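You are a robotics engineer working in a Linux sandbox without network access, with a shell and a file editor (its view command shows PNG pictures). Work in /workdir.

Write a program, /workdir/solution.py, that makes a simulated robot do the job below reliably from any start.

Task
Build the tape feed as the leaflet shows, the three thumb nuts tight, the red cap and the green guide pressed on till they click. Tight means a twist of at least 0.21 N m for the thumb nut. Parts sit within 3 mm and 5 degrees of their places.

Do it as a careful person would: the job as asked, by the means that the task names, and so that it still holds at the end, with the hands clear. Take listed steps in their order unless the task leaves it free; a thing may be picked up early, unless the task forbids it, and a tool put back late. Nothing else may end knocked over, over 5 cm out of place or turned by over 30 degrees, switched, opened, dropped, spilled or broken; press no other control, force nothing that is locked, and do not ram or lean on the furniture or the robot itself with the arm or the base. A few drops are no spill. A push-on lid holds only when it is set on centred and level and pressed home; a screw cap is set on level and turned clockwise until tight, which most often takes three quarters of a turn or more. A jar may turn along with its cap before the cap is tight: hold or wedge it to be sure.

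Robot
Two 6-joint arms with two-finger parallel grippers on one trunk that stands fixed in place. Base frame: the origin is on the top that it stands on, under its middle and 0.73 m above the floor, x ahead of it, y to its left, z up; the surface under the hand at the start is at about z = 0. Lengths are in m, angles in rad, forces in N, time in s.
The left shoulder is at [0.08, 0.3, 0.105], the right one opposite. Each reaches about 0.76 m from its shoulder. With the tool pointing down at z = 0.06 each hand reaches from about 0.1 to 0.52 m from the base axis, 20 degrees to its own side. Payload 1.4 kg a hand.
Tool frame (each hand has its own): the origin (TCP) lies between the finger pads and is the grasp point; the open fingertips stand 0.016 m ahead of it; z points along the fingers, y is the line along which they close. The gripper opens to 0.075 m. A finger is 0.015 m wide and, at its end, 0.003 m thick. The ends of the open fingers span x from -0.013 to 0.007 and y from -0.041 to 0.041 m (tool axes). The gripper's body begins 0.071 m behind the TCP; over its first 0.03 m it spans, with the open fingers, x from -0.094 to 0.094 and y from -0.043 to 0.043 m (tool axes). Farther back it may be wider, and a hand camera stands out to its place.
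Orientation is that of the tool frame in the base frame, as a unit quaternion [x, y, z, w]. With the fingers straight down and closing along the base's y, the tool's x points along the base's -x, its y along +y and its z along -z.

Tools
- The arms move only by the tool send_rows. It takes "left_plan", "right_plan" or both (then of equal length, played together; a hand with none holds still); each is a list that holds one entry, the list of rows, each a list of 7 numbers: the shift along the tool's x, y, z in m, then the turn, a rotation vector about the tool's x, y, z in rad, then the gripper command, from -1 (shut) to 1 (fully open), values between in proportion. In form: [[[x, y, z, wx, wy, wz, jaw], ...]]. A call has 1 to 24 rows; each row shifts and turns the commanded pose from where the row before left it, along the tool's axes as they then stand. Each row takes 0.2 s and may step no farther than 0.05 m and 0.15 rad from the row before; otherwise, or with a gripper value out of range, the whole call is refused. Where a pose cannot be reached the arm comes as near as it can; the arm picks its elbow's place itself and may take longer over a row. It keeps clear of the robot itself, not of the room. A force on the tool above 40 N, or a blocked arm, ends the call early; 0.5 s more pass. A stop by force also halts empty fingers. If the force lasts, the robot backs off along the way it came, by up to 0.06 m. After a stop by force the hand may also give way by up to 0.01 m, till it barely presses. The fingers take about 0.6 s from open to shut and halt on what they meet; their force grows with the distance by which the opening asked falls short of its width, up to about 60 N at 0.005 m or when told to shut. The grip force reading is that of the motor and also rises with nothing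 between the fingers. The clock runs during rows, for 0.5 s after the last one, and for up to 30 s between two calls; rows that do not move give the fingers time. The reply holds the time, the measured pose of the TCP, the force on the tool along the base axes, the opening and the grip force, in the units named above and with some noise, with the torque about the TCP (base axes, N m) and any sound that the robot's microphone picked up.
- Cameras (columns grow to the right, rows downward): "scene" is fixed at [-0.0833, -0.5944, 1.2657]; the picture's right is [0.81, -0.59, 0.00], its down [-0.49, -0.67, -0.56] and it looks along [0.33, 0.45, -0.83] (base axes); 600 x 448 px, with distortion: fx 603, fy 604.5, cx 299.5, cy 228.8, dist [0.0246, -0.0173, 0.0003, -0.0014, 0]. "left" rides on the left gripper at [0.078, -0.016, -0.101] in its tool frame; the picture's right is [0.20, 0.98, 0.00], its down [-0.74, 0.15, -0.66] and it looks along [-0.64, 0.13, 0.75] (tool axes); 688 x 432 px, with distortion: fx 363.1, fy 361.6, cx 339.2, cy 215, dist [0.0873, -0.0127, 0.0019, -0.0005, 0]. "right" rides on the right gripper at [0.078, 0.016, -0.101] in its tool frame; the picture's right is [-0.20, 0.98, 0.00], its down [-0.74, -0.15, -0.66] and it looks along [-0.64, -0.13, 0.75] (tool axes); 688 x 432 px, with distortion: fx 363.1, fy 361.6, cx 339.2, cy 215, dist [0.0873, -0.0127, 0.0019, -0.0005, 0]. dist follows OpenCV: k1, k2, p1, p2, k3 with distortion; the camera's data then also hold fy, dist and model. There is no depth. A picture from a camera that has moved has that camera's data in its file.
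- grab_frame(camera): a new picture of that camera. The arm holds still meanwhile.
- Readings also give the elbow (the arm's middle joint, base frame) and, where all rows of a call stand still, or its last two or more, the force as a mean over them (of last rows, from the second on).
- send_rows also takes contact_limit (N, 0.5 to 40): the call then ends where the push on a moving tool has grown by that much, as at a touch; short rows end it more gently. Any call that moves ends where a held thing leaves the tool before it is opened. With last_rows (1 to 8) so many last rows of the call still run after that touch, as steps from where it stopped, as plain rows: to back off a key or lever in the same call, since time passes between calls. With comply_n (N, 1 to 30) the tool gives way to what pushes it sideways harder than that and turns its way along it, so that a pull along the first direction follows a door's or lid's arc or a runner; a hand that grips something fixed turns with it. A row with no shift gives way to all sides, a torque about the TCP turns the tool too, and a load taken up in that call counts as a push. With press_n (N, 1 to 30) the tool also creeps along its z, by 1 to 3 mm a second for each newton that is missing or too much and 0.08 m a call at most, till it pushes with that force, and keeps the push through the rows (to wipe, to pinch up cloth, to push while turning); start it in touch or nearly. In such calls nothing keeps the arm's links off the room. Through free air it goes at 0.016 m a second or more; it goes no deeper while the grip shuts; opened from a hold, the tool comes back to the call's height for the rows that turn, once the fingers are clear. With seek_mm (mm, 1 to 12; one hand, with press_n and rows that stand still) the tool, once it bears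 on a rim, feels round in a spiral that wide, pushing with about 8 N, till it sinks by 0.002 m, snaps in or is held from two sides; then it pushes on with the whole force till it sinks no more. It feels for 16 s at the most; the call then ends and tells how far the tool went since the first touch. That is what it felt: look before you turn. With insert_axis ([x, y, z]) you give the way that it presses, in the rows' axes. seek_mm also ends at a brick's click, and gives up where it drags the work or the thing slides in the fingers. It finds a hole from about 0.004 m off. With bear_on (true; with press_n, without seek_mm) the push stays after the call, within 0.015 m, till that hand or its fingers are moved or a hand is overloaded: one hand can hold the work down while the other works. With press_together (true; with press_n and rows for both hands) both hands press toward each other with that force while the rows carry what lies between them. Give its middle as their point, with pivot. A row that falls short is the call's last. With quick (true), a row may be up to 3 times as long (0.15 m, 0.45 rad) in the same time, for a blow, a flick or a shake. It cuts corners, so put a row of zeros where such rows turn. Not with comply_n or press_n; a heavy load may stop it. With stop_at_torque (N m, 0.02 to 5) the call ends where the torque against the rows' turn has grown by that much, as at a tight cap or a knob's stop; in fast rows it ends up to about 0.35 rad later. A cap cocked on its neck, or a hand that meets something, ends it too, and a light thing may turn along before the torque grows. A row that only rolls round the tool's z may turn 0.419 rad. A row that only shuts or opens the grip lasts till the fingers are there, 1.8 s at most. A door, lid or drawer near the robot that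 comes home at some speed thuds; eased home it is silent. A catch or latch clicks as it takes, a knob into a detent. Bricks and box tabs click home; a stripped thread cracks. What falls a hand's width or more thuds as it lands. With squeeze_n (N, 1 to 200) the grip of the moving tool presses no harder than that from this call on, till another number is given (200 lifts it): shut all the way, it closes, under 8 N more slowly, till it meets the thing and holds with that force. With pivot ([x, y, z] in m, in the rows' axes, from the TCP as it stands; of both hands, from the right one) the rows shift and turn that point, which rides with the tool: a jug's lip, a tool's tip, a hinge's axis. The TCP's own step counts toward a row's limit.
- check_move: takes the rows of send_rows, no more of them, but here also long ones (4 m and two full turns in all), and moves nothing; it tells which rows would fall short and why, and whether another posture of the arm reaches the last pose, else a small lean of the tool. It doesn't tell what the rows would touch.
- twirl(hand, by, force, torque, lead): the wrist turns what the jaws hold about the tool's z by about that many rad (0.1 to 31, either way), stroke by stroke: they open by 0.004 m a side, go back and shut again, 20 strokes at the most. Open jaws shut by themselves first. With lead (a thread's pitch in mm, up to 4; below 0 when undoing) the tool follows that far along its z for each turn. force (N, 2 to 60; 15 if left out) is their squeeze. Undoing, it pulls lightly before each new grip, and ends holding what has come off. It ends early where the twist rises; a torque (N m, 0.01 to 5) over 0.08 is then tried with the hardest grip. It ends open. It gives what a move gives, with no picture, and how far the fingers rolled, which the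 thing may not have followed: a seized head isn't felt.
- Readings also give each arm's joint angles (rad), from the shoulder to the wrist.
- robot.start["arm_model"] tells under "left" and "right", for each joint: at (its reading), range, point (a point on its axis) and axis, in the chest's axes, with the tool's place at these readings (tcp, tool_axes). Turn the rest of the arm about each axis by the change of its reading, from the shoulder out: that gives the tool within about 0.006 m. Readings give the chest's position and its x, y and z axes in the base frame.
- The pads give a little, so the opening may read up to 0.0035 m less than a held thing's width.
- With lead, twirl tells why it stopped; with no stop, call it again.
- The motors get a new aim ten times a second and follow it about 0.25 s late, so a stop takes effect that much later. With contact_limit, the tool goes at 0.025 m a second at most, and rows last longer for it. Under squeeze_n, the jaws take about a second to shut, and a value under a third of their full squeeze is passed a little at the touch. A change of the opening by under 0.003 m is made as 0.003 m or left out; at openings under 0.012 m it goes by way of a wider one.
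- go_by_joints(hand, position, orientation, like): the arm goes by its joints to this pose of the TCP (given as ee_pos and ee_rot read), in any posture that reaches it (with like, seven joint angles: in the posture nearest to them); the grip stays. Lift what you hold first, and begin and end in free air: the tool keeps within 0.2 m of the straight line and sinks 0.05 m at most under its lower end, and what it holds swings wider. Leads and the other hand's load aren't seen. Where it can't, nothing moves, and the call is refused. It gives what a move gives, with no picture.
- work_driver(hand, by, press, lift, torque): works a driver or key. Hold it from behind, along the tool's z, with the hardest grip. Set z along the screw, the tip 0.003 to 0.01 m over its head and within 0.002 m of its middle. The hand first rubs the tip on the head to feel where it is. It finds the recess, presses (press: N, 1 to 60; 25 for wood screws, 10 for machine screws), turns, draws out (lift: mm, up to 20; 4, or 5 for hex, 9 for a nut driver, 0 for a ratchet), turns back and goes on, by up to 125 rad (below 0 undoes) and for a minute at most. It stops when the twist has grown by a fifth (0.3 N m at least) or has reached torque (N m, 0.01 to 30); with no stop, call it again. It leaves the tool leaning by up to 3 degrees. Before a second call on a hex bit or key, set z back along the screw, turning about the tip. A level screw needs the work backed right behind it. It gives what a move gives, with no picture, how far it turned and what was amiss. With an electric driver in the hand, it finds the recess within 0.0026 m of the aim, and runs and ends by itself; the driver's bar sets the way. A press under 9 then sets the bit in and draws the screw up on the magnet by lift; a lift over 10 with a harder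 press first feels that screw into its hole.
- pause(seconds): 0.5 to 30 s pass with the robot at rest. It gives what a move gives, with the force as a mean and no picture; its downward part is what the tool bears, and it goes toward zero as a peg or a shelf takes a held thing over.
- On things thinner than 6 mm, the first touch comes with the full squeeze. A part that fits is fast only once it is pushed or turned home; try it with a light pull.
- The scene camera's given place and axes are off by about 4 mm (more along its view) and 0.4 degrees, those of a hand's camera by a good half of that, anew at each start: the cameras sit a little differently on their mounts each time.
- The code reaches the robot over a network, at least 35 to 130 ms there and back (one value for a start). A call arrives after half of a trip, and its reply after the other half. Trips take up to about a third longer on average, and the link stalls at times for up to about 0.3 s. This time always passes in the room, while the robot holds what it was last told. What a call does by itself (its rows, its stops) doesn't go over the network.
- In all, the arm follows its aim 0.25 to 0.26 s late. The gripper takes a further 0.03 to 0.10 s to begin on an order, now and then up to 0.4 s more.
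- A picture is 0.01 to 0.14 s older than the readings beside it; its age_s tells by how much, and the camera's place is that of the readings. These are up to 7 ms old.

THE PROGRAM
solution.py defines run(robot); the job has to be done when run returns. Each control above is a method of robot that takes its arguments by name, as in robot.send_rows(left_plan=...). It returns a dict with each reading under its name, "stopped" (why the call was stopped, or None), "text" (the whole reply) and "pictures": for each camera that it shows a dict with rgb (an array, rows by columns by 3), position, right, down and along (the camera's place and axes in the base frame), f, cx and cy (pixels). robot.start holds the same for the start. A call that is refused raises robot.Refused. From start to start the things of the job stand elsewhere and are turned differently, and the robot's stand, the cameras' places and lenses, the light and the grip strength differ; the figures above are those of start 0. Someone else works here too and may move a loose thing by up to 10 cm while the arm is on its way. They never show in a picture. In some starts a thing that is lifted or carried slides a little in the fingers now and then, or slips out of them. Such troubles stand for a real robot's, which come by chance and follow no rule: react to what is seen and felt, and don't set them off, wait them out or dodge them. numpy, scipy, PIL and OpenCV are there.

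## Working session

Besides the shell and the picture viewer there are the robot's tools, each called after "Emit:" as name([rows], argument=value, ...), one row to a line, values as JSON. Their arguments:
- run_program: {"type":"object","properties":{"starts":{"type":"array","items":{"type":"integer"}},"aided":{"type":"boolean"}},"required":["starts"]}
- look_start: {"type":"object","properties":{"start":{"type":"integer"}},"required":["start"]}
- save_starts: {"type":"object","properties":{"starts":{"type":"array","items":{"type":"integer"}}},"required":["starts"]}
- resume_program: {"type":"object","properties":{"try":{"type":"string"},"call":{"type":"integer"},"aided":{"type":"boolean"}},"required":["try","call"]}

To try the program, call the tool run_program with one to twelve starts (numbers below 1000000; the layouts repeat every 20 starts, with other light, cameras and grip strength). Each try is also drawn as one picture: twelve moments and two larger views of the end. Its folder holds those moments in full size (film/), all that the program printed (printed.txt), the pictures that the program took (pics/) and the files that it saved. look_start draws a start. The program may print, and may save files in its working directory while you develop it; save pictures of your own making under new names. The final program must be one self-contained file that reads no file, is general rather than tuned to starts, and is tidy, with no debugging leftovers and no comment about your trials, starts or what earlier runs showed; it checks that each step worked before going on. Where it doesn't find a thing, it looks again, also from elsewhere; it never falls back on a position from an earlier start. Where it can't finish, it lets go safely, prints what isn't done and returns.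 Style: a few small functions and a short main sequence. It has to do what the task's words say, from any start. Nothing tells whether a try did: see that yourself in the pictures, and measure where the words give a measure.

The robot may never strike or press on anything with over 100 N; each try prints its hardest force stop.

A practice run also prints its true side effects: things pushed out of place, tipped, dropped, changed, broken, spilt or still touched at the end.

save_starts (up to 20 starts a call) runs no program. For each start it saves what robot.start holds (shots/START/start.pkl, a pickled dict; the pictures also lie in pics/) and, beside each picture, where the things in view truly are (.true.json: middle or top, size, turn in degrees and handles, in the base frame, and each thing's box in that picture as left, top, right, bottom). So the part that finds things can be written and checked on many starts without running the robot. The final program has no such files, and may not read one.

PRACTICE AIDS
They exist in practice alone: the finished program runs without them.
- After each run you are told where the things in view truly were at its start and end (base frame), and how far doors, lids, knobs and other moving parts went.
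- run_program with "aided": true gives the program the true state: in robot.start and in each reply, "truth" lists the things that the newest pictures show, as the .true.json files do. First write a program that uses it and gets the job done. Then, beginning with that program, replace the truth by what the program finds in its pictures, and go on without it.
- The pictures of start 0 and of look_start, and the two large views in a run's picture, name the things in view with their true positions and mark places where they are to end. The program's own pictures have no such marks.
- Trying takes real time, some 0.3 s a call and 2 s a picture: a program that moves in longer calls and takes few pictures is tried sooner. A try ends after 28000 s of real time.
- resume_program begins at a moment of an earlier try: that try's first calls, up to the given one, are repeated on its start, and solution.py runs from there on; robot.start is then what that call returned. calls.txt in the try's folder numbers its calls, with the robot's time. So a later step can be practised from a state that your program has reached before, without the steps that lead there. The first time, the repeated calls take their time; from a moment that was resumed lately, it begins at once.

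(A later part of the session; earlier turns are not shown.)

```bash
cd /workdir; ls; ls dev dev/src; wc -l dev/src/*.py dev/*.py
```

```text
dev
pics
runs
shots
solution.py
start0
tmp
dev:
ba.pkl
ba.py
ba2.py
ba3.json
ba3.py
ba4.py
build.sh
calls.py
dbg.py
e1.py
e2.py
fingers.py
fit0.py
grip.py
kin.py
lib.py
mont.py
src
sv.py
t1.py
t10.py
t11.py
t12.py
t13.py
t14.py
t15.py
t16.py
t17.py
t18.py
t19.py
t2.py
t20.py
t21.py
t22.py
t23.py
t24.py
t25.py
t3.py
t4.py
t5.py
t6.py
t7.py
t8.py
t9.py
trace.py
vis0.py
x1.py
x2.py
x3.py
x4.py

dev/src:
00_head.py
10_geom.py
20_shapes.py
30_vision.py
40_arm.py
50_find.py
55_parts.py
60_bench.py
70_plan.py
80_skills.py
90_main.py
    13 dev/src/00_head.py
   164 dev/src/10_geom.py
   114 dev/src/20_shapes.py
   126 dev/src/30_vision.py
   245 dev/src/40_arm.py
    44 dev/src/50_find.py
   139 dev/src/55_parts.py
    87 dev/src/60_bench.py
   131 dev/src/70_plan.py
   318 dev/src/80_skills.py
    69 dev/src/90_main.py
   103 dev/ba.py
    49 dev/ba2.py
    93 dev/ba3.py
    79 dev/ba4.py
     9 dev/calls.py
    26 dev/dbg.py
    28 dev/e1.py
    26 dev/e2.py
    52 dev/fingers.py
    56 dev/fit0.py
    23 dev/grip.py
    57 dev/kin.py
    81 dev/lib.py
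    10 dev/mont.py
    13 dev/sv.py
    16 dev/t1.py
     3 dev/t10.py
    24 dev/t11.py
    14 dev/t12.py
     7 dev/t13.py
    29 dev/t14.py
    15 dev/t15.py
    12 dev/t16.py
    26 dev/t17.py
    12 dev/t18.py
    19 dev/t19.py
     8 dev/t2.py
    25 dev/t20.py
    24 dev/t21.py
    28 dev/t22.py
    14 dev/t23.py
    16 dev/t24.py
    25 dev/t25.py
    16 dev/t3.py
    10 dev/t4.py
     4 dev/t5.py
    11 dev/t6.py
    26 dev/t7.py
    14 dev/t8.py
    13 dev/t9.py
    90 dev/trace.py
    19 dev/vis0.py
    29 dev/x1.py
    48 dev/x2.py
    13 dev/x3.py
    32 dev/x4.py
  2797 total
```

```bash
cd /workdir; cat dev/src/00*.py dev/src/10*.py dev/src/20*.py
```

```text
"""Builds the tape feed with two arms, guided by the hand cameras."""
import itertools
from contextlib import suppress
from copy import deepcopy
from dataclasses import dataclass, replace

import cv2
import numpy as np
from numpy.linalg import norm
from scipy.optimize import least_squares
from scipy.spatial import ConvexHull
from scipy.spatial.transform import Rotation

# ---------------------------------------------------------------- poses and solids

MM = 0.001
DEG = np.pi / 180
EYE = np.eye(4)


def pose(place=(0, 0, 0), turn=(0, 0, 0)):
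    """4 x 4 pose from a place and a rotation vector or matrix."""
    out = np.eye(4)
    turn = np.asarray(turn, float)
    out[:3, :3] = turn if turn.ndim == 2 else cv2.Rodrigues(turn)[0]
    out[:3, 3] = place
    return out


def inv(a):
    return pose(-a[:3, 3] @ a[:3, :3], a[:3, :3].T)


def step(twist):
    return pose(twist[:3], twist[3:])


def twist(a, b):
    """Shift and turn, in the axes of a, that lead from a to b."""
    d = inv(a) @ b
    return np.r_[d[:3, 3], Rotation.from_matrix(d[:3, :3]).as_rotvec()]


def unit(vectors):
    return vectors / (norm(vectors, axis=-1, keepdims=True) + 1e-12)


def carry(a, points):
    return points @ a[:3, :3].T + a[:3, 3]


def raised(a, height):
    return pose((0, 0, height)) @ a


def pointing(place, yaw, tilt):
    """Tool pose with the fingers down, swung by tilt towards the heading yaw."""
    return pose(place, (0, 0, yaw)) @ pose(turn=(0, np.pi - tilt, 0))


def lean(a):
    """Angle between the z axis of a pose and the vertical."""
    return np.arccos(np.clip(a[2, 2], -1, 1))


class Solid:
    """Convex body given by its corners in mm, with sample points along its edges."""

    def __init__(self, corners, holes=(), rounded=False, bore=0):
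        self.corners, self.bore, self.hue = np.array(corners, float) * MM, bore * MM, (np.nan, np.nan)
        hull = ConvexHull(self.corners)
        self.planes = np.unique(hull.equations.round(7), axis=0)
        self.middle = (self.corners.min(0) + self.corners.max(0)) / 2
        self.radius = norm(self.corners - self.middle, axis=1).max()
        rows = []
        for i, others in enumerate(hull.neighbors):
            for k, j in enumerate(others):
                one, two = hull.equations[[i, j], :3]
                if i < j and one @ two < 0.9999:
                    a, b = self.corners[np.delete(hull.simplices[i], k)]
                    n = int(np.ceil(norm(b - a) / max(2 * MM, self.radius / 50)))
                    crease = one @ two < 0.5 and not rounded
                    rows += [np.r_[a + (b - a) * (m + 0.5) / n, (b - a) / n, one, two, crease] for m in range(n)]
        for x, y, z, radius, side in holes:
            rim = np.array(circle(radius, z, (x, y))) * MM
            rows += [np.r_[(a + b) / 2, b - a, 0, 0, side, 0, 0, side, 1]
                     for a, b in zip(rim, np.roll(rim, 1, 0))]
        self.edges = np.array(rows)

    def outline(self, eye):
        """Rows (point, piece of edge) of the contours and creases that face the eye."""
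        ray = eye - self.edges[:, :3]
        one = (ray * self.edges[:, 6:9]).sum(1) > 0
        two = (ray * self.edges[:, 9:12]).sum(1) > 0
        return self.edges[(one != two) | (one & (self.edges[:, 12] > 0)), :6]

    def distance(self, points):
        return (points @ self.planes[:, :3].T + self.planes[:, 3]).max(1)

    def skin(self, spacing):
        """Points all over the surface."""
        low, high = self.corners.min(0), self.corners.max(0)
        grid = np.array(list(itertools.product(*(np.arange(a, b + spacing, spacing) for a, b in zip(low, high)))))
        sides = grid @ self.planes[:, :3].T + self.planes[:, 3]
        grid = (grid - sides.max(1)[:, None] * self.planes[sides.argmax(1), :3])[np.abs(sides.max(1)) < spacing / 2]
        points = np.vstack([self.corners, self.edges[:, :3], grid[self.distance(grid) < 1e-6]])
        return points[np.unique(np.rint(points / spacing * 1.5), axis=0, return_index=True)[1]]

    def hides(self, points, eye, margin):
        """Which points lie behind the solid, grown by margin, as seen from the eye."""
        a = points @ self.planes[:, :3].T + self.planes[:, 3] - margin
        b = self.planes[:, :3] @ eye + self.planes[:, 3] - margin
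        cut = a / np.where(a == b, 1e-12, a - b)
        enters = np.where(a > 0, np.where(b > 0, np.inf, cut), 0).max(1)
        return enters < np.where((a <= 0) & (b > 0), cut, 1).min(1)


def circle(radius, z, at=(0, 0), sides=40):
    angles = np.arange(sides) * 2 * np.pi / sides
    radius /= np.cos(np.pi / sides)
    return [(at[0] + radius * np.cos(a), at[1] + radius * np.sin(a), z) for a in angles]


def disc(radius, foot, top, bore=0, chamfer=0, at=(0, 0), faces=(1, -1)):
    rims = circle(radius, foot, at) + circle(radius - chamfer, top, at)
    if chamfer:
        rims += circle(radius, top - chamfer, at)
    return Solid(rims, [(*at, top if s > 0 else foot, bore, s) for s in faces if bore], bore=bore)


def box(xs, ys, zs, holes=()):
    return Solid(list(itertools.product(xs, ys, zs)), holes)


def joined(*solids):
    """Solids of one colour, without the edges along which they meet."""
    for solid, other in itertools.permutations(solids, 2):
        solid.edges = solid.edges[other.distance(solid.edges[:, :3]) > 0.1 * MM]
    return list(solids)


def placed(solids, where=EYE):
    return [(solid, where) for solid in solids]


class Terrain:
    """Height map, in cells of 1 mm, of some bodies and of another terrain under them."""
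    HALF = np.array([500, 750])

    def __init__(self, bodies, under=None):
        self.maps = {0: under.maps[0].copy() if under else np.zeros(2 * self.HALF, np.float32)}
        for solid, where in bodies:
            corners = self.cells(carry(where, solid.corners))
            window = tuple(slice(a, b + 1) for a, b in zip(corners.min(0), corners.max(0)))
            points = (np.moveaxis(np.mgrid[window], 0, -1) - self.HALF) * MM
            planes = solid.planes @ inv(where)
            up = planes[:, 2] > -1e-6
            levels = -(points @ planes[:, :2].T + planes[:, 3]) / np.where(up, np.maximum(planes[:, 2], 1e-6), planes[:, 2])
            top, foot = levels[..., up].min(2), levels[..., ~up].max(2)
            solid_there = (top > foot) & (norm(carry(inv(where), np.dstack([points, top]))[..., :2], axis=2) >= solid.bore)
            self.maps[0][window] = np.maximum(self.maps[0][window], top * solid_there)

    def cells(self, points):
        return np.clip(np.rint(points[..., :2] / MM).astype(int) + self.HALF, 0, 2 * self.HALF - 1)

    def height(self, points, margin=0):
        """The greatest height within margin mm of each point."""
        if margin not in self.maps:
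            self.maps[margin] = cv2.dilate(self.maps[0], cv2.getStructuringElement(cv2.MORPH_ELLIPSE, (2 * margin + 1,) * 2))
        cells = self.cells(points)
        return self.maps[margin][cells[..., 0], cells[..., 1]]

    def headroom(self, points, margin=0):
        """How far the points may sink before they touch."""
        return (points[:, 2] - self.height(points, margin)).min()



# ---------------------------------------------------------------- the work and the hand, in mm

# Colours as log(red / green), log(blue / green) and log brightness against the wood.
PAINTS = {"wood": (0.13, -0.25, 0), "table": (-0.23, -0.15, -0.42), "plate": (-0.07, 0.07, -0.47),
          "light": (0, 0, 0.3), "black": (0, 0.03, -1.0), "blue": (-0.45, 0.47, -0.5), "brass": (0.23, -0.95, -0.4),
          "brown": (0.47, -0.35, -0.75), "rust": (0.8, -0.36, -0.8), "red": (0.98, -0.02, -0.5), "green": (-0.46, -0.34, -0.4)}
SHADED = {"wood": (0.19, -0.33, -0.7), "table": (-0.26, -0.18, -0.9), "light": (0, -0.06, -0.2)}

# All poses are given in the frame of the base plate, which lies on the table under the plate's middle.
DECK = 21
BOARD = box((-84.5, 190), (-470, 470), (0, 9.2))
PLATE = box((-64.8, 64.8), (-171.5, 171.5), (9.2, DECK))
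BOARD.hue, PLATE.hue = PAINTS["wood"][:2], PAINTS["plate"][:2]
SOCKET = box((-10.3, 10.3), (-162.3, -141.7), (DECK, 32.6))
PINS = {"spindle": (0, 108, 80.3), "far pillar": (0, 22, 77), "near pillar": (0, -118, 77),
        "far pin": (11, -13, 69.9), "middle pin": (-11, -48, 75.8), "near pin": (11, -83, 69.9)}
FIXTURE = [BOARD, PLATE, SOCKET, *(disc(3.97, DECK, z, chamfer=1.3, at=(x, y)) for x, y, z in PINS.values())]
STAND = [box((50, 186), (-410, -220), (9.2, 15)), *(box((52, 118), (y - 4, y + 4), (15, 25)) for y in (-260, -370)),
         *(disc(3.5, 15, 33, at=(160, y)) for y in (-255, -315))]
LEAFLET = Solid([(x, y, z) for x, z in ((197, 0), (350, 272), (400, 0)) for y in (-221, 211)])
# In the robot's own frame: the camera's pole and the feet of the arms.
FEET = [disc(55, 0, 500), *(solid for y in (-300, 300) for solid in
                            (box((20, 92), (y - 105, y + 105), (0, 8)), disc(68, 0, 350, at=(60, y))))]

# Cross sections of a finger in the tool's frame: z, back and front x, inner and outer y.
SECTIONS = [(16, -1.9, 6.1, 0, 2.5), (14, -7.1, 6.1, 0, 3.2), (-11.3, -29.4, 6.1, 0.8, 7.6),
            (-53.2, -67.7, 6.1, 3.9, 25.1), (-58, -100, 8, 3, 29), (-75, -100, 8, 3, 29)]
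FINGERS = {side: joined(*(Solid([(x, side * y, z) for z, *rest in pair for x in rest[:2] for y in rest[2:]], rounded=True)
                          for pair in zip(SECTIONS, SECTIONS[1:]))) for side in (1, -1)}
PALM = [box((-94, 10), (-50, 50), (-101, -71)), disc(34, -210, -101, at=(-44, 0)),
        Solid([(x, y, z) for x, z in ((-10, -101), (-10, -150), (87, -92), (101, -108), (75, -140)) for y in (-35, 35)])]
WRIST = box((-140, -44), (-32, 32), (-200, -132))       # the motor there does not roll with the hand
PAD = pose((0, 0, 0.01))


def fingers(width, tool=EYE, sections=5):
    return [(solid, tool @ pose((0, side * width / 2, 0))) for side in (1, -1) for solid in FINGERS[side][:sections]]


def spins(count, tilt=0.0, span=2 * np.pi):
    return [pose(turn=(0, 0, yaw)) @ pose(turn=(tilt, 0, 0)) for yaw in np.arange(count) * span / count]


@dataclass(eq=False)
class Kind:
    """A sort of part. Its solids stand on z = 0; a part's pose is that of its middle."""
    name: str
    solids: list
    paints: tuple       # its colours, the main one first
    rests: list         # the attitudes in which it can lie on level ground
    alike: list         # turns that leave it the same
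    width: float        # between the fingers, in mm
    pinch: tuple        # x and z of the point between the pads, which close along x, in mm
    count: int = 1
    squeeze: float = 55     # N

    def __post_init__(self):
        self.height = max(solid.corners[:, 2].max() for solid in self.solids)
        self.foot = pose((0, 0, -self.height / 2))
        for solid in self.solids[:2] if len(self.paints) > 1 else self.solids:
            solid.hue = PAINTS[self.paints[0]][:2]
        self.skin = carry(self.foot, np.vstack([solid.skin(max(3 * MM, solid.radius / 12)) for solid in self.solids]))
        self.radius = norm(self.skin, axis=1).max()
        self.alike = np.array(self.alike)
        pinch = np.array([self.pinch[0], 0, self.pinch[1]]) * MM
        self.grasps = {(side, n): self.foot @ pointing(pinch, side * np.pi / 2, n * 11.5 * DEG) @ inv(PAD)
                       for side in ((1, -1) if pinch[0] or len(self.alike) == 1 else (1,)) for n in range(-13, 14)}


UPRIGHT, UPENDED, LYING = [EYE], spins(1, np.pi), spins(12, np.pi / 2)
ROUND = spins(24)
ROD = dict(rests=UPRIGHT + LYING[:6], alike=ROUND + spins(24, np.pi))
ROLLER_SOLIDS = [disc(14.95, 24, 26, 4.45, faces=[1]), disc(14.95, 0, 2, 4.45, faces=[-1]), disc(12.45, 2, 24)]
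ROLLER_SOLIDS[2].edges = joined(*map(deepcopy, ROLLER_SOLIDS))[2].edges

SPACER = Kind("spacer", [disc(8.88, 0, 10, 4.45)], ("brass",), **ROD, width=18, pinch=(0, 8), count=3)
RING = Kind("brake ring", [disc(19, 0, 10, 4.45)], ("brown",), **ROD, width=38, pinch=(0, 8), squeeze=30)
PLATTER = Kind("platter", joined(disc(7.8, 3, 19, 4.45, faces=[1]), disc(58, 0, 3)), ("light",), UPRIGHT, ROUND, 16, (0, 12))
REEL = Kind("reel", [disc(50, 0, 19, 28)], ("light",), UPRIGHT, ROD["alike"], 24, (38, 13), squeeze=30)
COVER = Kind("cover", joined(disc(12.9, 15, 29, 4.2, faces=[1]), disc(52, 12.5, 15), disc(24, 0, 12.5)), ("blue",),
             UPRIGHT, ROUND, 26, (0, 23.5))
ROLLER = Kind("guide roller", ROLLER_SOLIDS, ("light", "rust"), **ROD, width=30, pinch=(0, 23), count=2)
RUBBER = replace(ROLLER, name="rubber roller", count=1)
SLEEVE = Kind("sleeve", [disc(7.9, 0, 38, 4.45)], ("black",), **ROD, width=16, pinch=(0, 30), count=2)
BRIDGE = Kind("bridge", [box((-22, 22), (-84, 84), (0, 8), [(x, y + 48, 8, 4.5, 1) for x, y, _ in list(PINS.values())[1:]])],
              ("light",), spins(24), UPRIGHT, 44, (0, 7.5))
NUT = Kind("thumb nut", joined(disc(14.45, 5, 14, 4.2, faces=[1]), disc(9, 0, 5, 4.2, faces=[-1])), ("brass",),
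           UPRIGHT + UPENDED, ROUND, 29, (0, 11), count=3)
CAP = Kind("red cap", [disc(7.8, 0, 16, 4, chamfer=3, faces=[-1])], ("red", "rust"),
           UPRIGHT + UPENDED + LYING + spins(12, 0.75 * np.pi), ROUND, 16, (0, 9))
GUIDE = Kind("green guide", joined(box((-13, 13), (-9, 9), (10, 20)), box((-5, 5), (-5, 5), (0, 10)),
                                   *(box(xs, (-8.5, 8.5), (20, 36)) for xs in ((2.2, 7.8), (-7.8, -2.2)))), ("green",),
             spins(18, np.pi / 2), spins(2), 26, (0, 17))
KINDS = [PLATTER, BRIDGE, REEL, ROLLER, COVER, RING, NUT, SPACER, CAP, GUIDE, SLEEVE]
FAST = (NUT, CAP, GUIDE)        # these are screwed or pressed on


@dataclass(eq=False)
class Part:
    kind: Kind
    pose: np.ndarray
    score: float = 0
    mounted: bool = False       # on its pin or in its socket, but not yet home

    @property
    def bodies(self):
        return placed(self.kind.solids, self.pose @ self.kind.foot)

    @property
    def place(self):
        return self.pose[:3, 3]
```

```bash
cd /workdir; cat dev/src/30*.py dev/src/40*.py
```

```text
# ---------------------------------------------------------------- pictures


class View:
    """A picture, the pose of its camera, and the solids of the hand that took it."""

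    def __init__(self, picture, gain=1):
        axes = np.array([picture[k] for k in ("right", "down", "along")]).T
        self.read = pose(picture["position"], Rotation.from_matrix(axes).as_matrix())
        self.camera = self.read
        self.focal = np.array([picture["f"], picture.get("fy", picture["f"])])
        self.centre = np.array([picture["cx"], picture["cy"]])
        self.dist = np.array(picture.get("dist", np.zeros(5)), float)
        self.rgb = cv2.GaussianBlur(np.float32(picture["rgb"] * gain), (0, 0), 0.6)
        self.size = np.array(self.rgb.shape[1::-1]) * (1, 0.8)       # below that the palm hides all
        self.hand = []

    def project(self, points):
        x, y, z = np.moveaxis(carry(inv(self.camera), points), -1, 0)
        x, y = x / np.maximum(z, 1e-3), y / np.maximum(z, 1e-3)
        k1, k2, p1, p2, k3 = self.dist
        r = np.minimum(x * x + y * y, 3)
        bulge = 1 + r * (k1 + r * (k2 + r * k3))
        bent = [x * bulge + 2 * p1 * x * y + p2 * (r + 2 * x * x),
                y * bulge + 2 * p2 * x * y + p1 * (r + 2 * y * y)]
        return np.stack(bent, -1) * self.focal + self.centre

    def cast(self, pixels, height):
        """The points at that height which the pixels show."""
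        flat = (np.reshape(pixels, (-1, 1, 2)) - self.centre) / self.focal
        flat = cv2.undistortPoints(flat, np.eye(3), self.dist)[:, 0]
        rays = np.c_[flat, np.ones(len(flat))] @ self.camera[:3, :3].T
        return self.camera[:3, 3] + rays * (height - self.camera[2, 3]) / np.minimum(rays[:, 2:], -1e-3)

    def sample(self, pixels):
        return cv2.remap(self.rgb, np.float32(pixels), None, cv2.INTER_LINEAR, borderMode=cv2.BORDER_REPLICATE)

    def grid(self, stride):
        """Evenly spread pixels that the hand does not cover."""
        pixels = np.mgrid[4:self.size[0]:stride, 4:self.size[1]:stride].reshape(2, -1).T
        return pixels[self.sees(self.cast(pixels, 0))]

    def sees(self, points, bodies=()):
        """Which points are in the picture and hidden neither by the hand nor by the bodies."""
        eye = self.camera[:3, 3]
        pixels = self.project(points)
        seen = ((pixels > 3) & (pixels < self.size - 4)).all(1) & ((points - eye) @ self.camera[:3, 2] > 0.02)
        rays = (points - eye) / norm(points - eye, axis=1)[:, None]
        for margin, group in ((0.7 * MM, self.hand), (-0.2 * MM, bodies)):
            for solid, where in group:
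                near = seen & (norm(np.cross(carry(where, solid.middle) - eye, rays), axis=1) < solid.radius + MM)
                if near.any():
                    back = inv(where)
                    seen[near] = ~solid.hides(carry(back, points[near]), carry(back, eye), margin)
        return seen

    def outline(self, bodies, blockers=()):
        """Points on the visible edges of the bodies, the piece of edge that each stands for, and its hue."""
        rows = []
        for solid, where in bodies:
            edges = solid.outline(carry(inv(where), self.camera[:3, 3]))
            rows.append(np.c_[carry(where, edges[:, :3]), edges[:, 3:] @ where[:3, :3].T,
                              np.tile(solid.hue, (len(edges), 1))])
        rows = np.vstack(rows)
        rows = rows[self.sees(rows[:, :3], [*bodies, *blockers])]
        return rows[:, :3], rows[:, 3:6], rows[:, 6:]

    def edges(self, points, pieces, hues, reach):
        """For each point: the edge's normal, its length, and the offset and contrast of the picture's edge."""
        pixels = self.project(points)
        along = self.project(points + pieces / 2) - self.project(points - pieces / 2)
        length = norm(along, axis=1) + 1e-9
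        along /= length[:, None]
        normal = along[:, ::-1] * (1, -1)
        offsets = np.arange(-reach - 1.5, reach + 1.6, 0.5)
        line = pixels[:, None] + offsets[:, None] * normal[:, None]
        colour = sum(self.sample(line + s * along[:, None]) for s in (-1, 0, 1)) / 765
        logs = np.log(colour + 0.012)
        strange = norm(logs[..., ::2] - logs[..., 1:2] - hues[:, None], axis=2) / (0.2 + 0.35 * norm(hues, axis=1)[:, None])
        belongs = np.nan_to_num(np.exp(-np.minimum(strange[:, 6:], strange[:, :-6]) ** 4), nan=1)
        colour = 2 * colour - colour.mean(2, keepdims=True)
        slope = norm(colour[:, 4:] - colour[:, :-4], axis=2)
        before, at, after, offsets = slope[:, :-2], slope[:, 1:-1], slope[:, 2:], offsets[3:-3]
        peaks = belongs * at * (at > before) * (at >= after) * np.exp(-0.5 * (offsets / reach) ** 2)
        best = np.arange(len(points)), peaks.argmax(1)
        shift = (before - after)[best] / np.minimum((before + after - 2 * at)[best], -1e-9) / 4
        contrast = peaks[best] / (colour.mean((1, 2)) + 0.1)
        bleed = 0.35 * np.tanh((logs[:, 6:] - logs[:, :-6]).mean(2)[best] / 2)       # light spills into the dark side
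        return normal, np.minimum(length, 4), offsets[best[1]] + np.clip(shift, -0.3, 0.3) + bleed, contrast


@dataclass
class Match:
    shift: np.ndarray       # twist in the frame of the fit
    spread: np.ndarray      # its covariance
    support: float          # share of the visible outline that lies on an edge
    length: float           # length of the visible outline in pixels


def fit(bodies, frame, spread, view, blockers=(), reach=6):
    """Shifts the bodies, by a twist in frame with that prior covariance, onto the edges in the view."""
    shift, prior = np.zeros(6), np.linalg.inv(spread)
    for reach in (*np.geomspace(reach, 2, 3 + (reach > 10)).round(), 2):
        moved = frame @ step(shift)
        points, pieces, hues = view.outline([(solid, moved @ inv(frame) @ where) for solid, where in bodies], blockers)
        if not len(points):
            return Match(np.zeros(6), spread, 0, 0)
        normal, length, offset, contrast = view.edges(points, pieces, hues, reach)
        local, pixels = carry(inv(moved), points), view.project(points)
        slopes = np.array([((view.project(carry(moved @ step(d), local)) - pixels) * normal).sum(1) / 1e-5
                           for d in np.eye(6) * 1e-5]).T
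        trust = length * np.clip(contrast / 0.3 - 0.15, 0, 1) / 6
        trust *= min(1, 60 / (trust.sum() + 1e-9))
        change = np.zeros(6)
        for scale in np.geomspace(reach, 0.3 * reach, 5):
            weight = trust / (1 + ((offset - slopes @ change) / scale) ** 2) ** 2
            normal = slopes.T @ (slopes * weight[:, None]) + prior
            change = np.linalg.solve(normal, slopes.T @ (weight * offset) - prior @ shift)
        shift = twist(frame, moved @ step(change))
    hits = (np.abs(offset - slopes @ change) < 1) * np.clip(contrast / 0.12 - 0.4, 0, 1)
    return Match(shift, np.linalg.inv(normal), hits @ length / length.sum(), length.sum())


def spread_of(mm, degrees):
    return np.diag(np.r_[np.broadcast_to(mm, 3) * MM, np.broadcast_to(degrees, 3) * DEG] ** 2)


# ---------------------------------------------------------------- the arms

OPEN = 0.075
LAG = np.array([3.5, 8, 7, 4.5, 4.5, 4]) * 1e-3     # by which friction keeps a moving joint behind its aim
# Standard deviations of what the readings miss: joint zeros, sag, play, the stand, the tool, and a local rest.
UNKNOWN = np.r_[[0.03] * 6, [0.02] * 6, [0.003] * 6, 0.01, 0.01, 0.004, 0.01, 0.01, 0.02,
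                [0.0007] * 3, [0.003] * 3, [0.0005] * 3, [0.002] * 3]
FLIP = np.diag([-1.0, 1, -1])


class Setback(Exception):
    """A step did not work; it is planned anew from what is seen."""


class Chain:
    """Kinematics of an arm: a swing, three joints in one plane, the wrist's yaw and its roll."""

    def __init__(self, model, chest):
        at, self.limits, points, axes = (np.delete(model[k], 2, 0) for k in ("at", "range", "point", "axis"))
        wrist = points[5] + axes[5] * ((points[4] - points[5]) @ axes[5])
        flat = [complex(p[2], norm((p - points[0])[:2])) for p in (*points[1:4], wrist)]
        self.foot = points[0] * (1, 1, 0) + chest
        self.shoulder = flat[0]
        self.links = np.diff(flat) * np.exp(-1j * np.cumsum(at[1:4]))
        self.limits += (0.025, -0.025)
        self.limits[2, 0] = 0.3 - np.angle(self.links[1] / self.links[0])
        self.wrist = np.array(model["tool_axes"]) @ (wrist - model["tcp"])

    def forward(self, q):
        flat = self.shoulder + self.links @ np.exp(1j * np.cumsum(q[1:4]))
        swing = pose(self.foot, (0, 0, -q[0])) @ pose((flat.imag, 0, flat.real), (0, q[1:4].sum() - np.pi, 0))
        hand = pose(turn=(q[4] - np.pi / 2, 0, 0)) @ pose(turn=(0, 0, q[5])) @ pose(-FLIP @ self.wrist, FLIP)
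        return swing @ hand

    def joints(self, tool):
        """Joint angles for one pose or many; out of reach, those of the stretched arm."""
        x, y, z = (tool[..., :3, :3] @ self.wrist + tool[..., :3, 3] - self.foot).T
        swing = -np.arctan2(y, x)
        rows = (tool[..., :3, :3] @ FLIP).T
        level = (rows[:, 0] + 1j * rows[:, 1]) * np.exp(1j * swing)
        pitch = np.arctan2(level[2].real, rows[2, 2]) + np.pi
        upper, fore, last = self.links
        span = z + 1j * np.hypot(x, y) - self.shoulder - last * np.exp(1j * pitch)
        bend = (abs(span) ** 2 - abs(upper) ** 2 - abs(fore) ** 2) / (2 * abs(upper * fore))
        elbow = np.arccos(np.clip(bend, -1, 1)) - np.angle(fore / upper)
        lift = np.angle(span / (upper + fore * np.exp(1j * elbow)))
        return np.array([swing, lift, elbow, pitch - lift - elbow, np.arccos(np.clip(level[2].imag, -1, 1)),
                         np.arctan2(level[0].imag, level[1].imag)]).T

    def slack(self, q):
        return np.minimum(q - self.limits[:, 0], self.limits[:, 1] - q).min(-1)

    def levers(self, q):
        """The torque of the hand's weight about each joint, as a share of the largest."""
        heights = [carry(self.forward(q + d), np.array([-0.02, 0, -0.13]))[2] for d in np.eye(7, 6) * 1e-4]
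        return (heights[:6] - heights[6]) / 1e-4 / 0.3


def find_mount(view, told, width):
    """The camera's pose on the hand, from where its view shows the fingers."""
    def fitted(shift):
        view.camera = told @ pose(np.array(shift) * MM)
        match = fit(fingers(width, sections=3), view.camera, spread_of(5, 0.3), view, reach=12)
        return match.support, view.camera @ inv(step(match.shift))

    return max(map(fitted, itertools.product((-4, 0, 4), (-4, 0, 4), (-6, 0, 6))), key=lambda pair: pair[0])[1]


class Arm:
    """An arm with its camera. A Kalman filter learns from every picture where the tool truly is."""

    def __init__(self, robot, side):
        self.robot, self.side = robot, side
        self.chain = Chain(robot.start["arm_model"][side], robot.start["chest position"])
        self.error, self.doubt = np.zeros(len(UNKNOWN)), np.diag(UNKNOWN ** 2)
        self.base, self.jaw, self.bias, self.rows, self.heard = EYE, OPEN, np.zeros(6), [], ""
        self.kind = self.hold = None        # of the held part, and its pose in the tool's frame
        self.note(robot.start)
        self.command = self.seen_at = self.q
        view = View(robot.start["pictures"][side])
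        self.told_mount = inv(self.chain.forward(self.q)) @ view.read
        self.mount = view.camera = find_mount(view, self.told_mount, self.width)
        grey = np.array([carry(where, solid.middle) for solid, where in fingers(self.width, sections=3)[2::3]])
        grey = view.project(grey)[:, None] + np.mgrid[-15:16:3, -15:16:3].reshape(2, -1).T
        self.gain = 45 / np.median(view.sample(grey), axis=(0, 1))

    def note(self, reply):
        turn = Rotation.from_quat(reply[f"{self.side}_ee_rot"]).as_matrix()
        self.q = self.chain.joints(pose(reply[f"{self.side}_ee_pos"], turn))
        self.width, self.twist = reply[f"{self.side}_width"], reply[f"{self.side}_torque"][2]
        self.reply, self.heard = reply, reply.get("heard") or self.heard
        return reply

    @property
    def clicked(self):
        return "snap" in self.heard or "click" in self.heard

    def posture(self):
        """The joint readings, and to which side the motors take up their play."""
        return self.q, np.clip((self.command - self.q) / 0.005, -1, 1)

    def actual(self, q, play, error):
        q = q + error[:6] + error[6:12] * self.chain.levers(q) + error[12:18] * play
        return self.base @ step(error[18:24]) @ self.chain.forward(q) @ step(error[24:30] + error[30:])

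    @property
    def tool(self):
        return self.actual(*self.posture(), self.error)

    def held(self, tool):
        return [Part(self.kind, tool @ self.hold)] if self.kind else []

    def rough_joints(self, tools):
        error = self.error
        tools = inv(self.base @ step(error[18:24])) @ tools @ inv(step(error[24:30] + error[30:]))
        return self.chain.joints(tools) - error[:6]

    def joints(self, tool):
        """The joint readings at which the tool truly has that pose, or comes near it."""
        q = self.rough_joints(tool)
        return np.clip(q - self.error[6:12] * self.chain.levers(q), *self.chain.limits.T)

    def snap(self):
        view = View(self.robot.grab_frame(camera=self.side)["pictures"][self.side], self.gain)
        self.q = self.chain.joints(view.read @ inv(self.told_mount))
        view.arm, view.posture, view.width = self, self.posture(), self.width
        return self.aim(view)

    def aim(self, view):
        view.tool = self.actual(*view.posture, self.error)
        view.camera, view.hand = view.tool @ self.mount, fingers(view.width, view.tool)
        return view

    def learn(self, view, measure):
        """Corrects the tool's pose in the view; measure turns its covariance into a Match of the world."""
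        fade = np.ones(len(UNKNOWN))
        fade[30:] = np.exp(-norm(view.posture[0] - self.seen_at) / 0.4)
        self.error, self.seen_at = self.error * fade, view.posture[0]
        self.doubt = self.doubt * np.outer(fade, fade) + np.diag((1 - fade ** 2) * UNKNOWN ** 2)
        tool = self.aim(view).tool
        slopes = np.array([twist(tool, self.actual(*view.posture, self.error + d))
                           for d in np.eye(len(UNKNOWN)) * 1e-5]).T / 1e-5
        spread = slopes @ self.doubt @ slopes.T
        match = measure(spread)
        gain = self.doubt @ slopes.T @ np.linalg.inv(spread)
        self.error = self.error + gain @ twist(step(match.shift), EYE)
        self.doubt = self.doubt - gain @ (spread - match.spread) @ gain.T
        self.aim(view)
        return match

    def align(self, view, landmarks, blockers=()):
        def measure(spread):
            reach = np.clip(1000 * np.sqrt(spread.diagonal() @ (16, 16, 16, 0.3, 0.3, 0.3)), 5, 20)
            return fit(landmarks, view.tool, spread, view, blockers, reach)
        return self.learn(view, measure)

    def lead(self, aims, pace=1.0):
        """Lines up the rows that take the command through the joint aims."""
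        for aim in aims:
            for n in itertools.count(1):
                way = [self.chain.forward(q) for q in np.linspace(self.command, aim, n + 1)]
                steps = np.array([twist(a, b) for a, b in zip(way, way[1:])])
                if (norm(steps.reshape(-1, 2, 3), axis=2) < np.array([0.04, 0.14]) * pace).all():
                    break
            self.rows += [[*row, 2 * self.jaw / OPEN - 1] for row in steps.round(9).tolist()]
            self.command = aim

    def send(self, **options):
        rows, self.rows = self.rows, []
        for i in range(0, len(rows), 24):
            reply = self.note(self.robot.send_rows(**{f"{self.side}_plan": [rows[i:i + 24]]}, **options))
            if reply["stopped"] or any("out of reach" in key for key in reply):
                self.reset()
                if reply["stopped"] and "torque" not in reply["stopped"]:
                    raise Setback(reply["stopped"])
                break
        return reply

    def play(self, aims, pace=1.0, **options):
        self.lead([*aims, aims[-1], aims[-1]], pace)
        return self.send(**options)

    def reset(self):
        """Makes the command known again: it drifts while the arm waits, and some calls move it."""
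        tool = self.chain.forward(self.q)
        with suppress(self.robot.Refused):
            self.note(self.robot.go_by_joints(hand=self.side, position=tool[:3, 3].tolist(),
                                              orientation=Rotation.from_matrix(tool[:3, :3]).as_quat().tolist(),
                                              like=self.reply[f"{self.side}_joint angles"]))
            self.command, self.bias = self.chain.joints(tool), np.zeros(6)

    def follow(self, tools, pace=1.0, **options):
        """Moves the tool through poses that lie close together, leading each joint by its lag."""
        aims = np.array([self.joints(tool) for tool in tools]) + self.bias
        moves = np.diff(aims, axis=0)
        ahead = np.clip(5 * moves / (np.abs(moves).max(1, keepdims=True) + 1e-9), -1, 1)
        led = aims[1:] + ahead * (LAG - self.error[12:18])
        self.lead([*led, led[-1], led[-1], aims[-1]], pace)
        return self.send(**options)

    def slide(self, start, goal, pace=0.5):
        way = twist(start, goal)
        n = int(max(norm(way[:3]) / 0.012, norm(way[3:]) / 0.1)) + 1
        self.follow([start @ step(way * i / n) for i in range(n + 1)], pace)

    def rise(self, height):
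        self.slide(self.tool, raised(self.tool, height))

    def settle(self, goal, within, tries):
        """Shakes the joints free of their friction until the tool rests at the goal."""
        aim = self.joints(goal)
        for _ in range(tries):
            if norm((goal - self.tool)[:3, 3] * (1, 1, 0.35)) < within:
                break
            self.play([aim + self.bias + 2 * LAG * s for s in (1, -0.85, 0.7, -0.55, 0.4, -0.2, 0)])
            self.bias = self.bias + 0.5 * np.clip(aim - self.q, -1.5 * LAG, 1.5 * LAG)

    def set_jaw(self, width):
        """Lines up the rows in which the fingers open or shut."""
        self.jaw = min(width, OPEN)
        self.lead([self.command] * 2)

    def release(self, width):
        """Lines up the rows in which the hand stops pushing and then opens."""
        self.kind = None
        self.lead([self.q] * 2)
        self.set_jaw(width)

    def press(self, force):
        self.lead([self.command] * 10)
        self.send(press_n=force, insert_axis=(-self.tool[2, :3]).tolist())
        self.reset()

    def overview(self, swing):
        """Joint angles at which the camera looks down from high up, the arm swung outward by some degrees."""
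        s = 1 if self.side == "left" else -1
        return np.array([-s * swing * DEG, 0.12, 1.62, 1.3, np.pi / 2 - 0.5 * s, 1.42 * s])

    def sweep(self):
        """Stops at postures from which the camera sees this arm's half of the table, then parks."""
        for swing in np.arange(92 if self.side == "left" else 50, -35, -21):
            self.play([self.overview(swing)])
            yield
        self.play([self.overview(70)])
```

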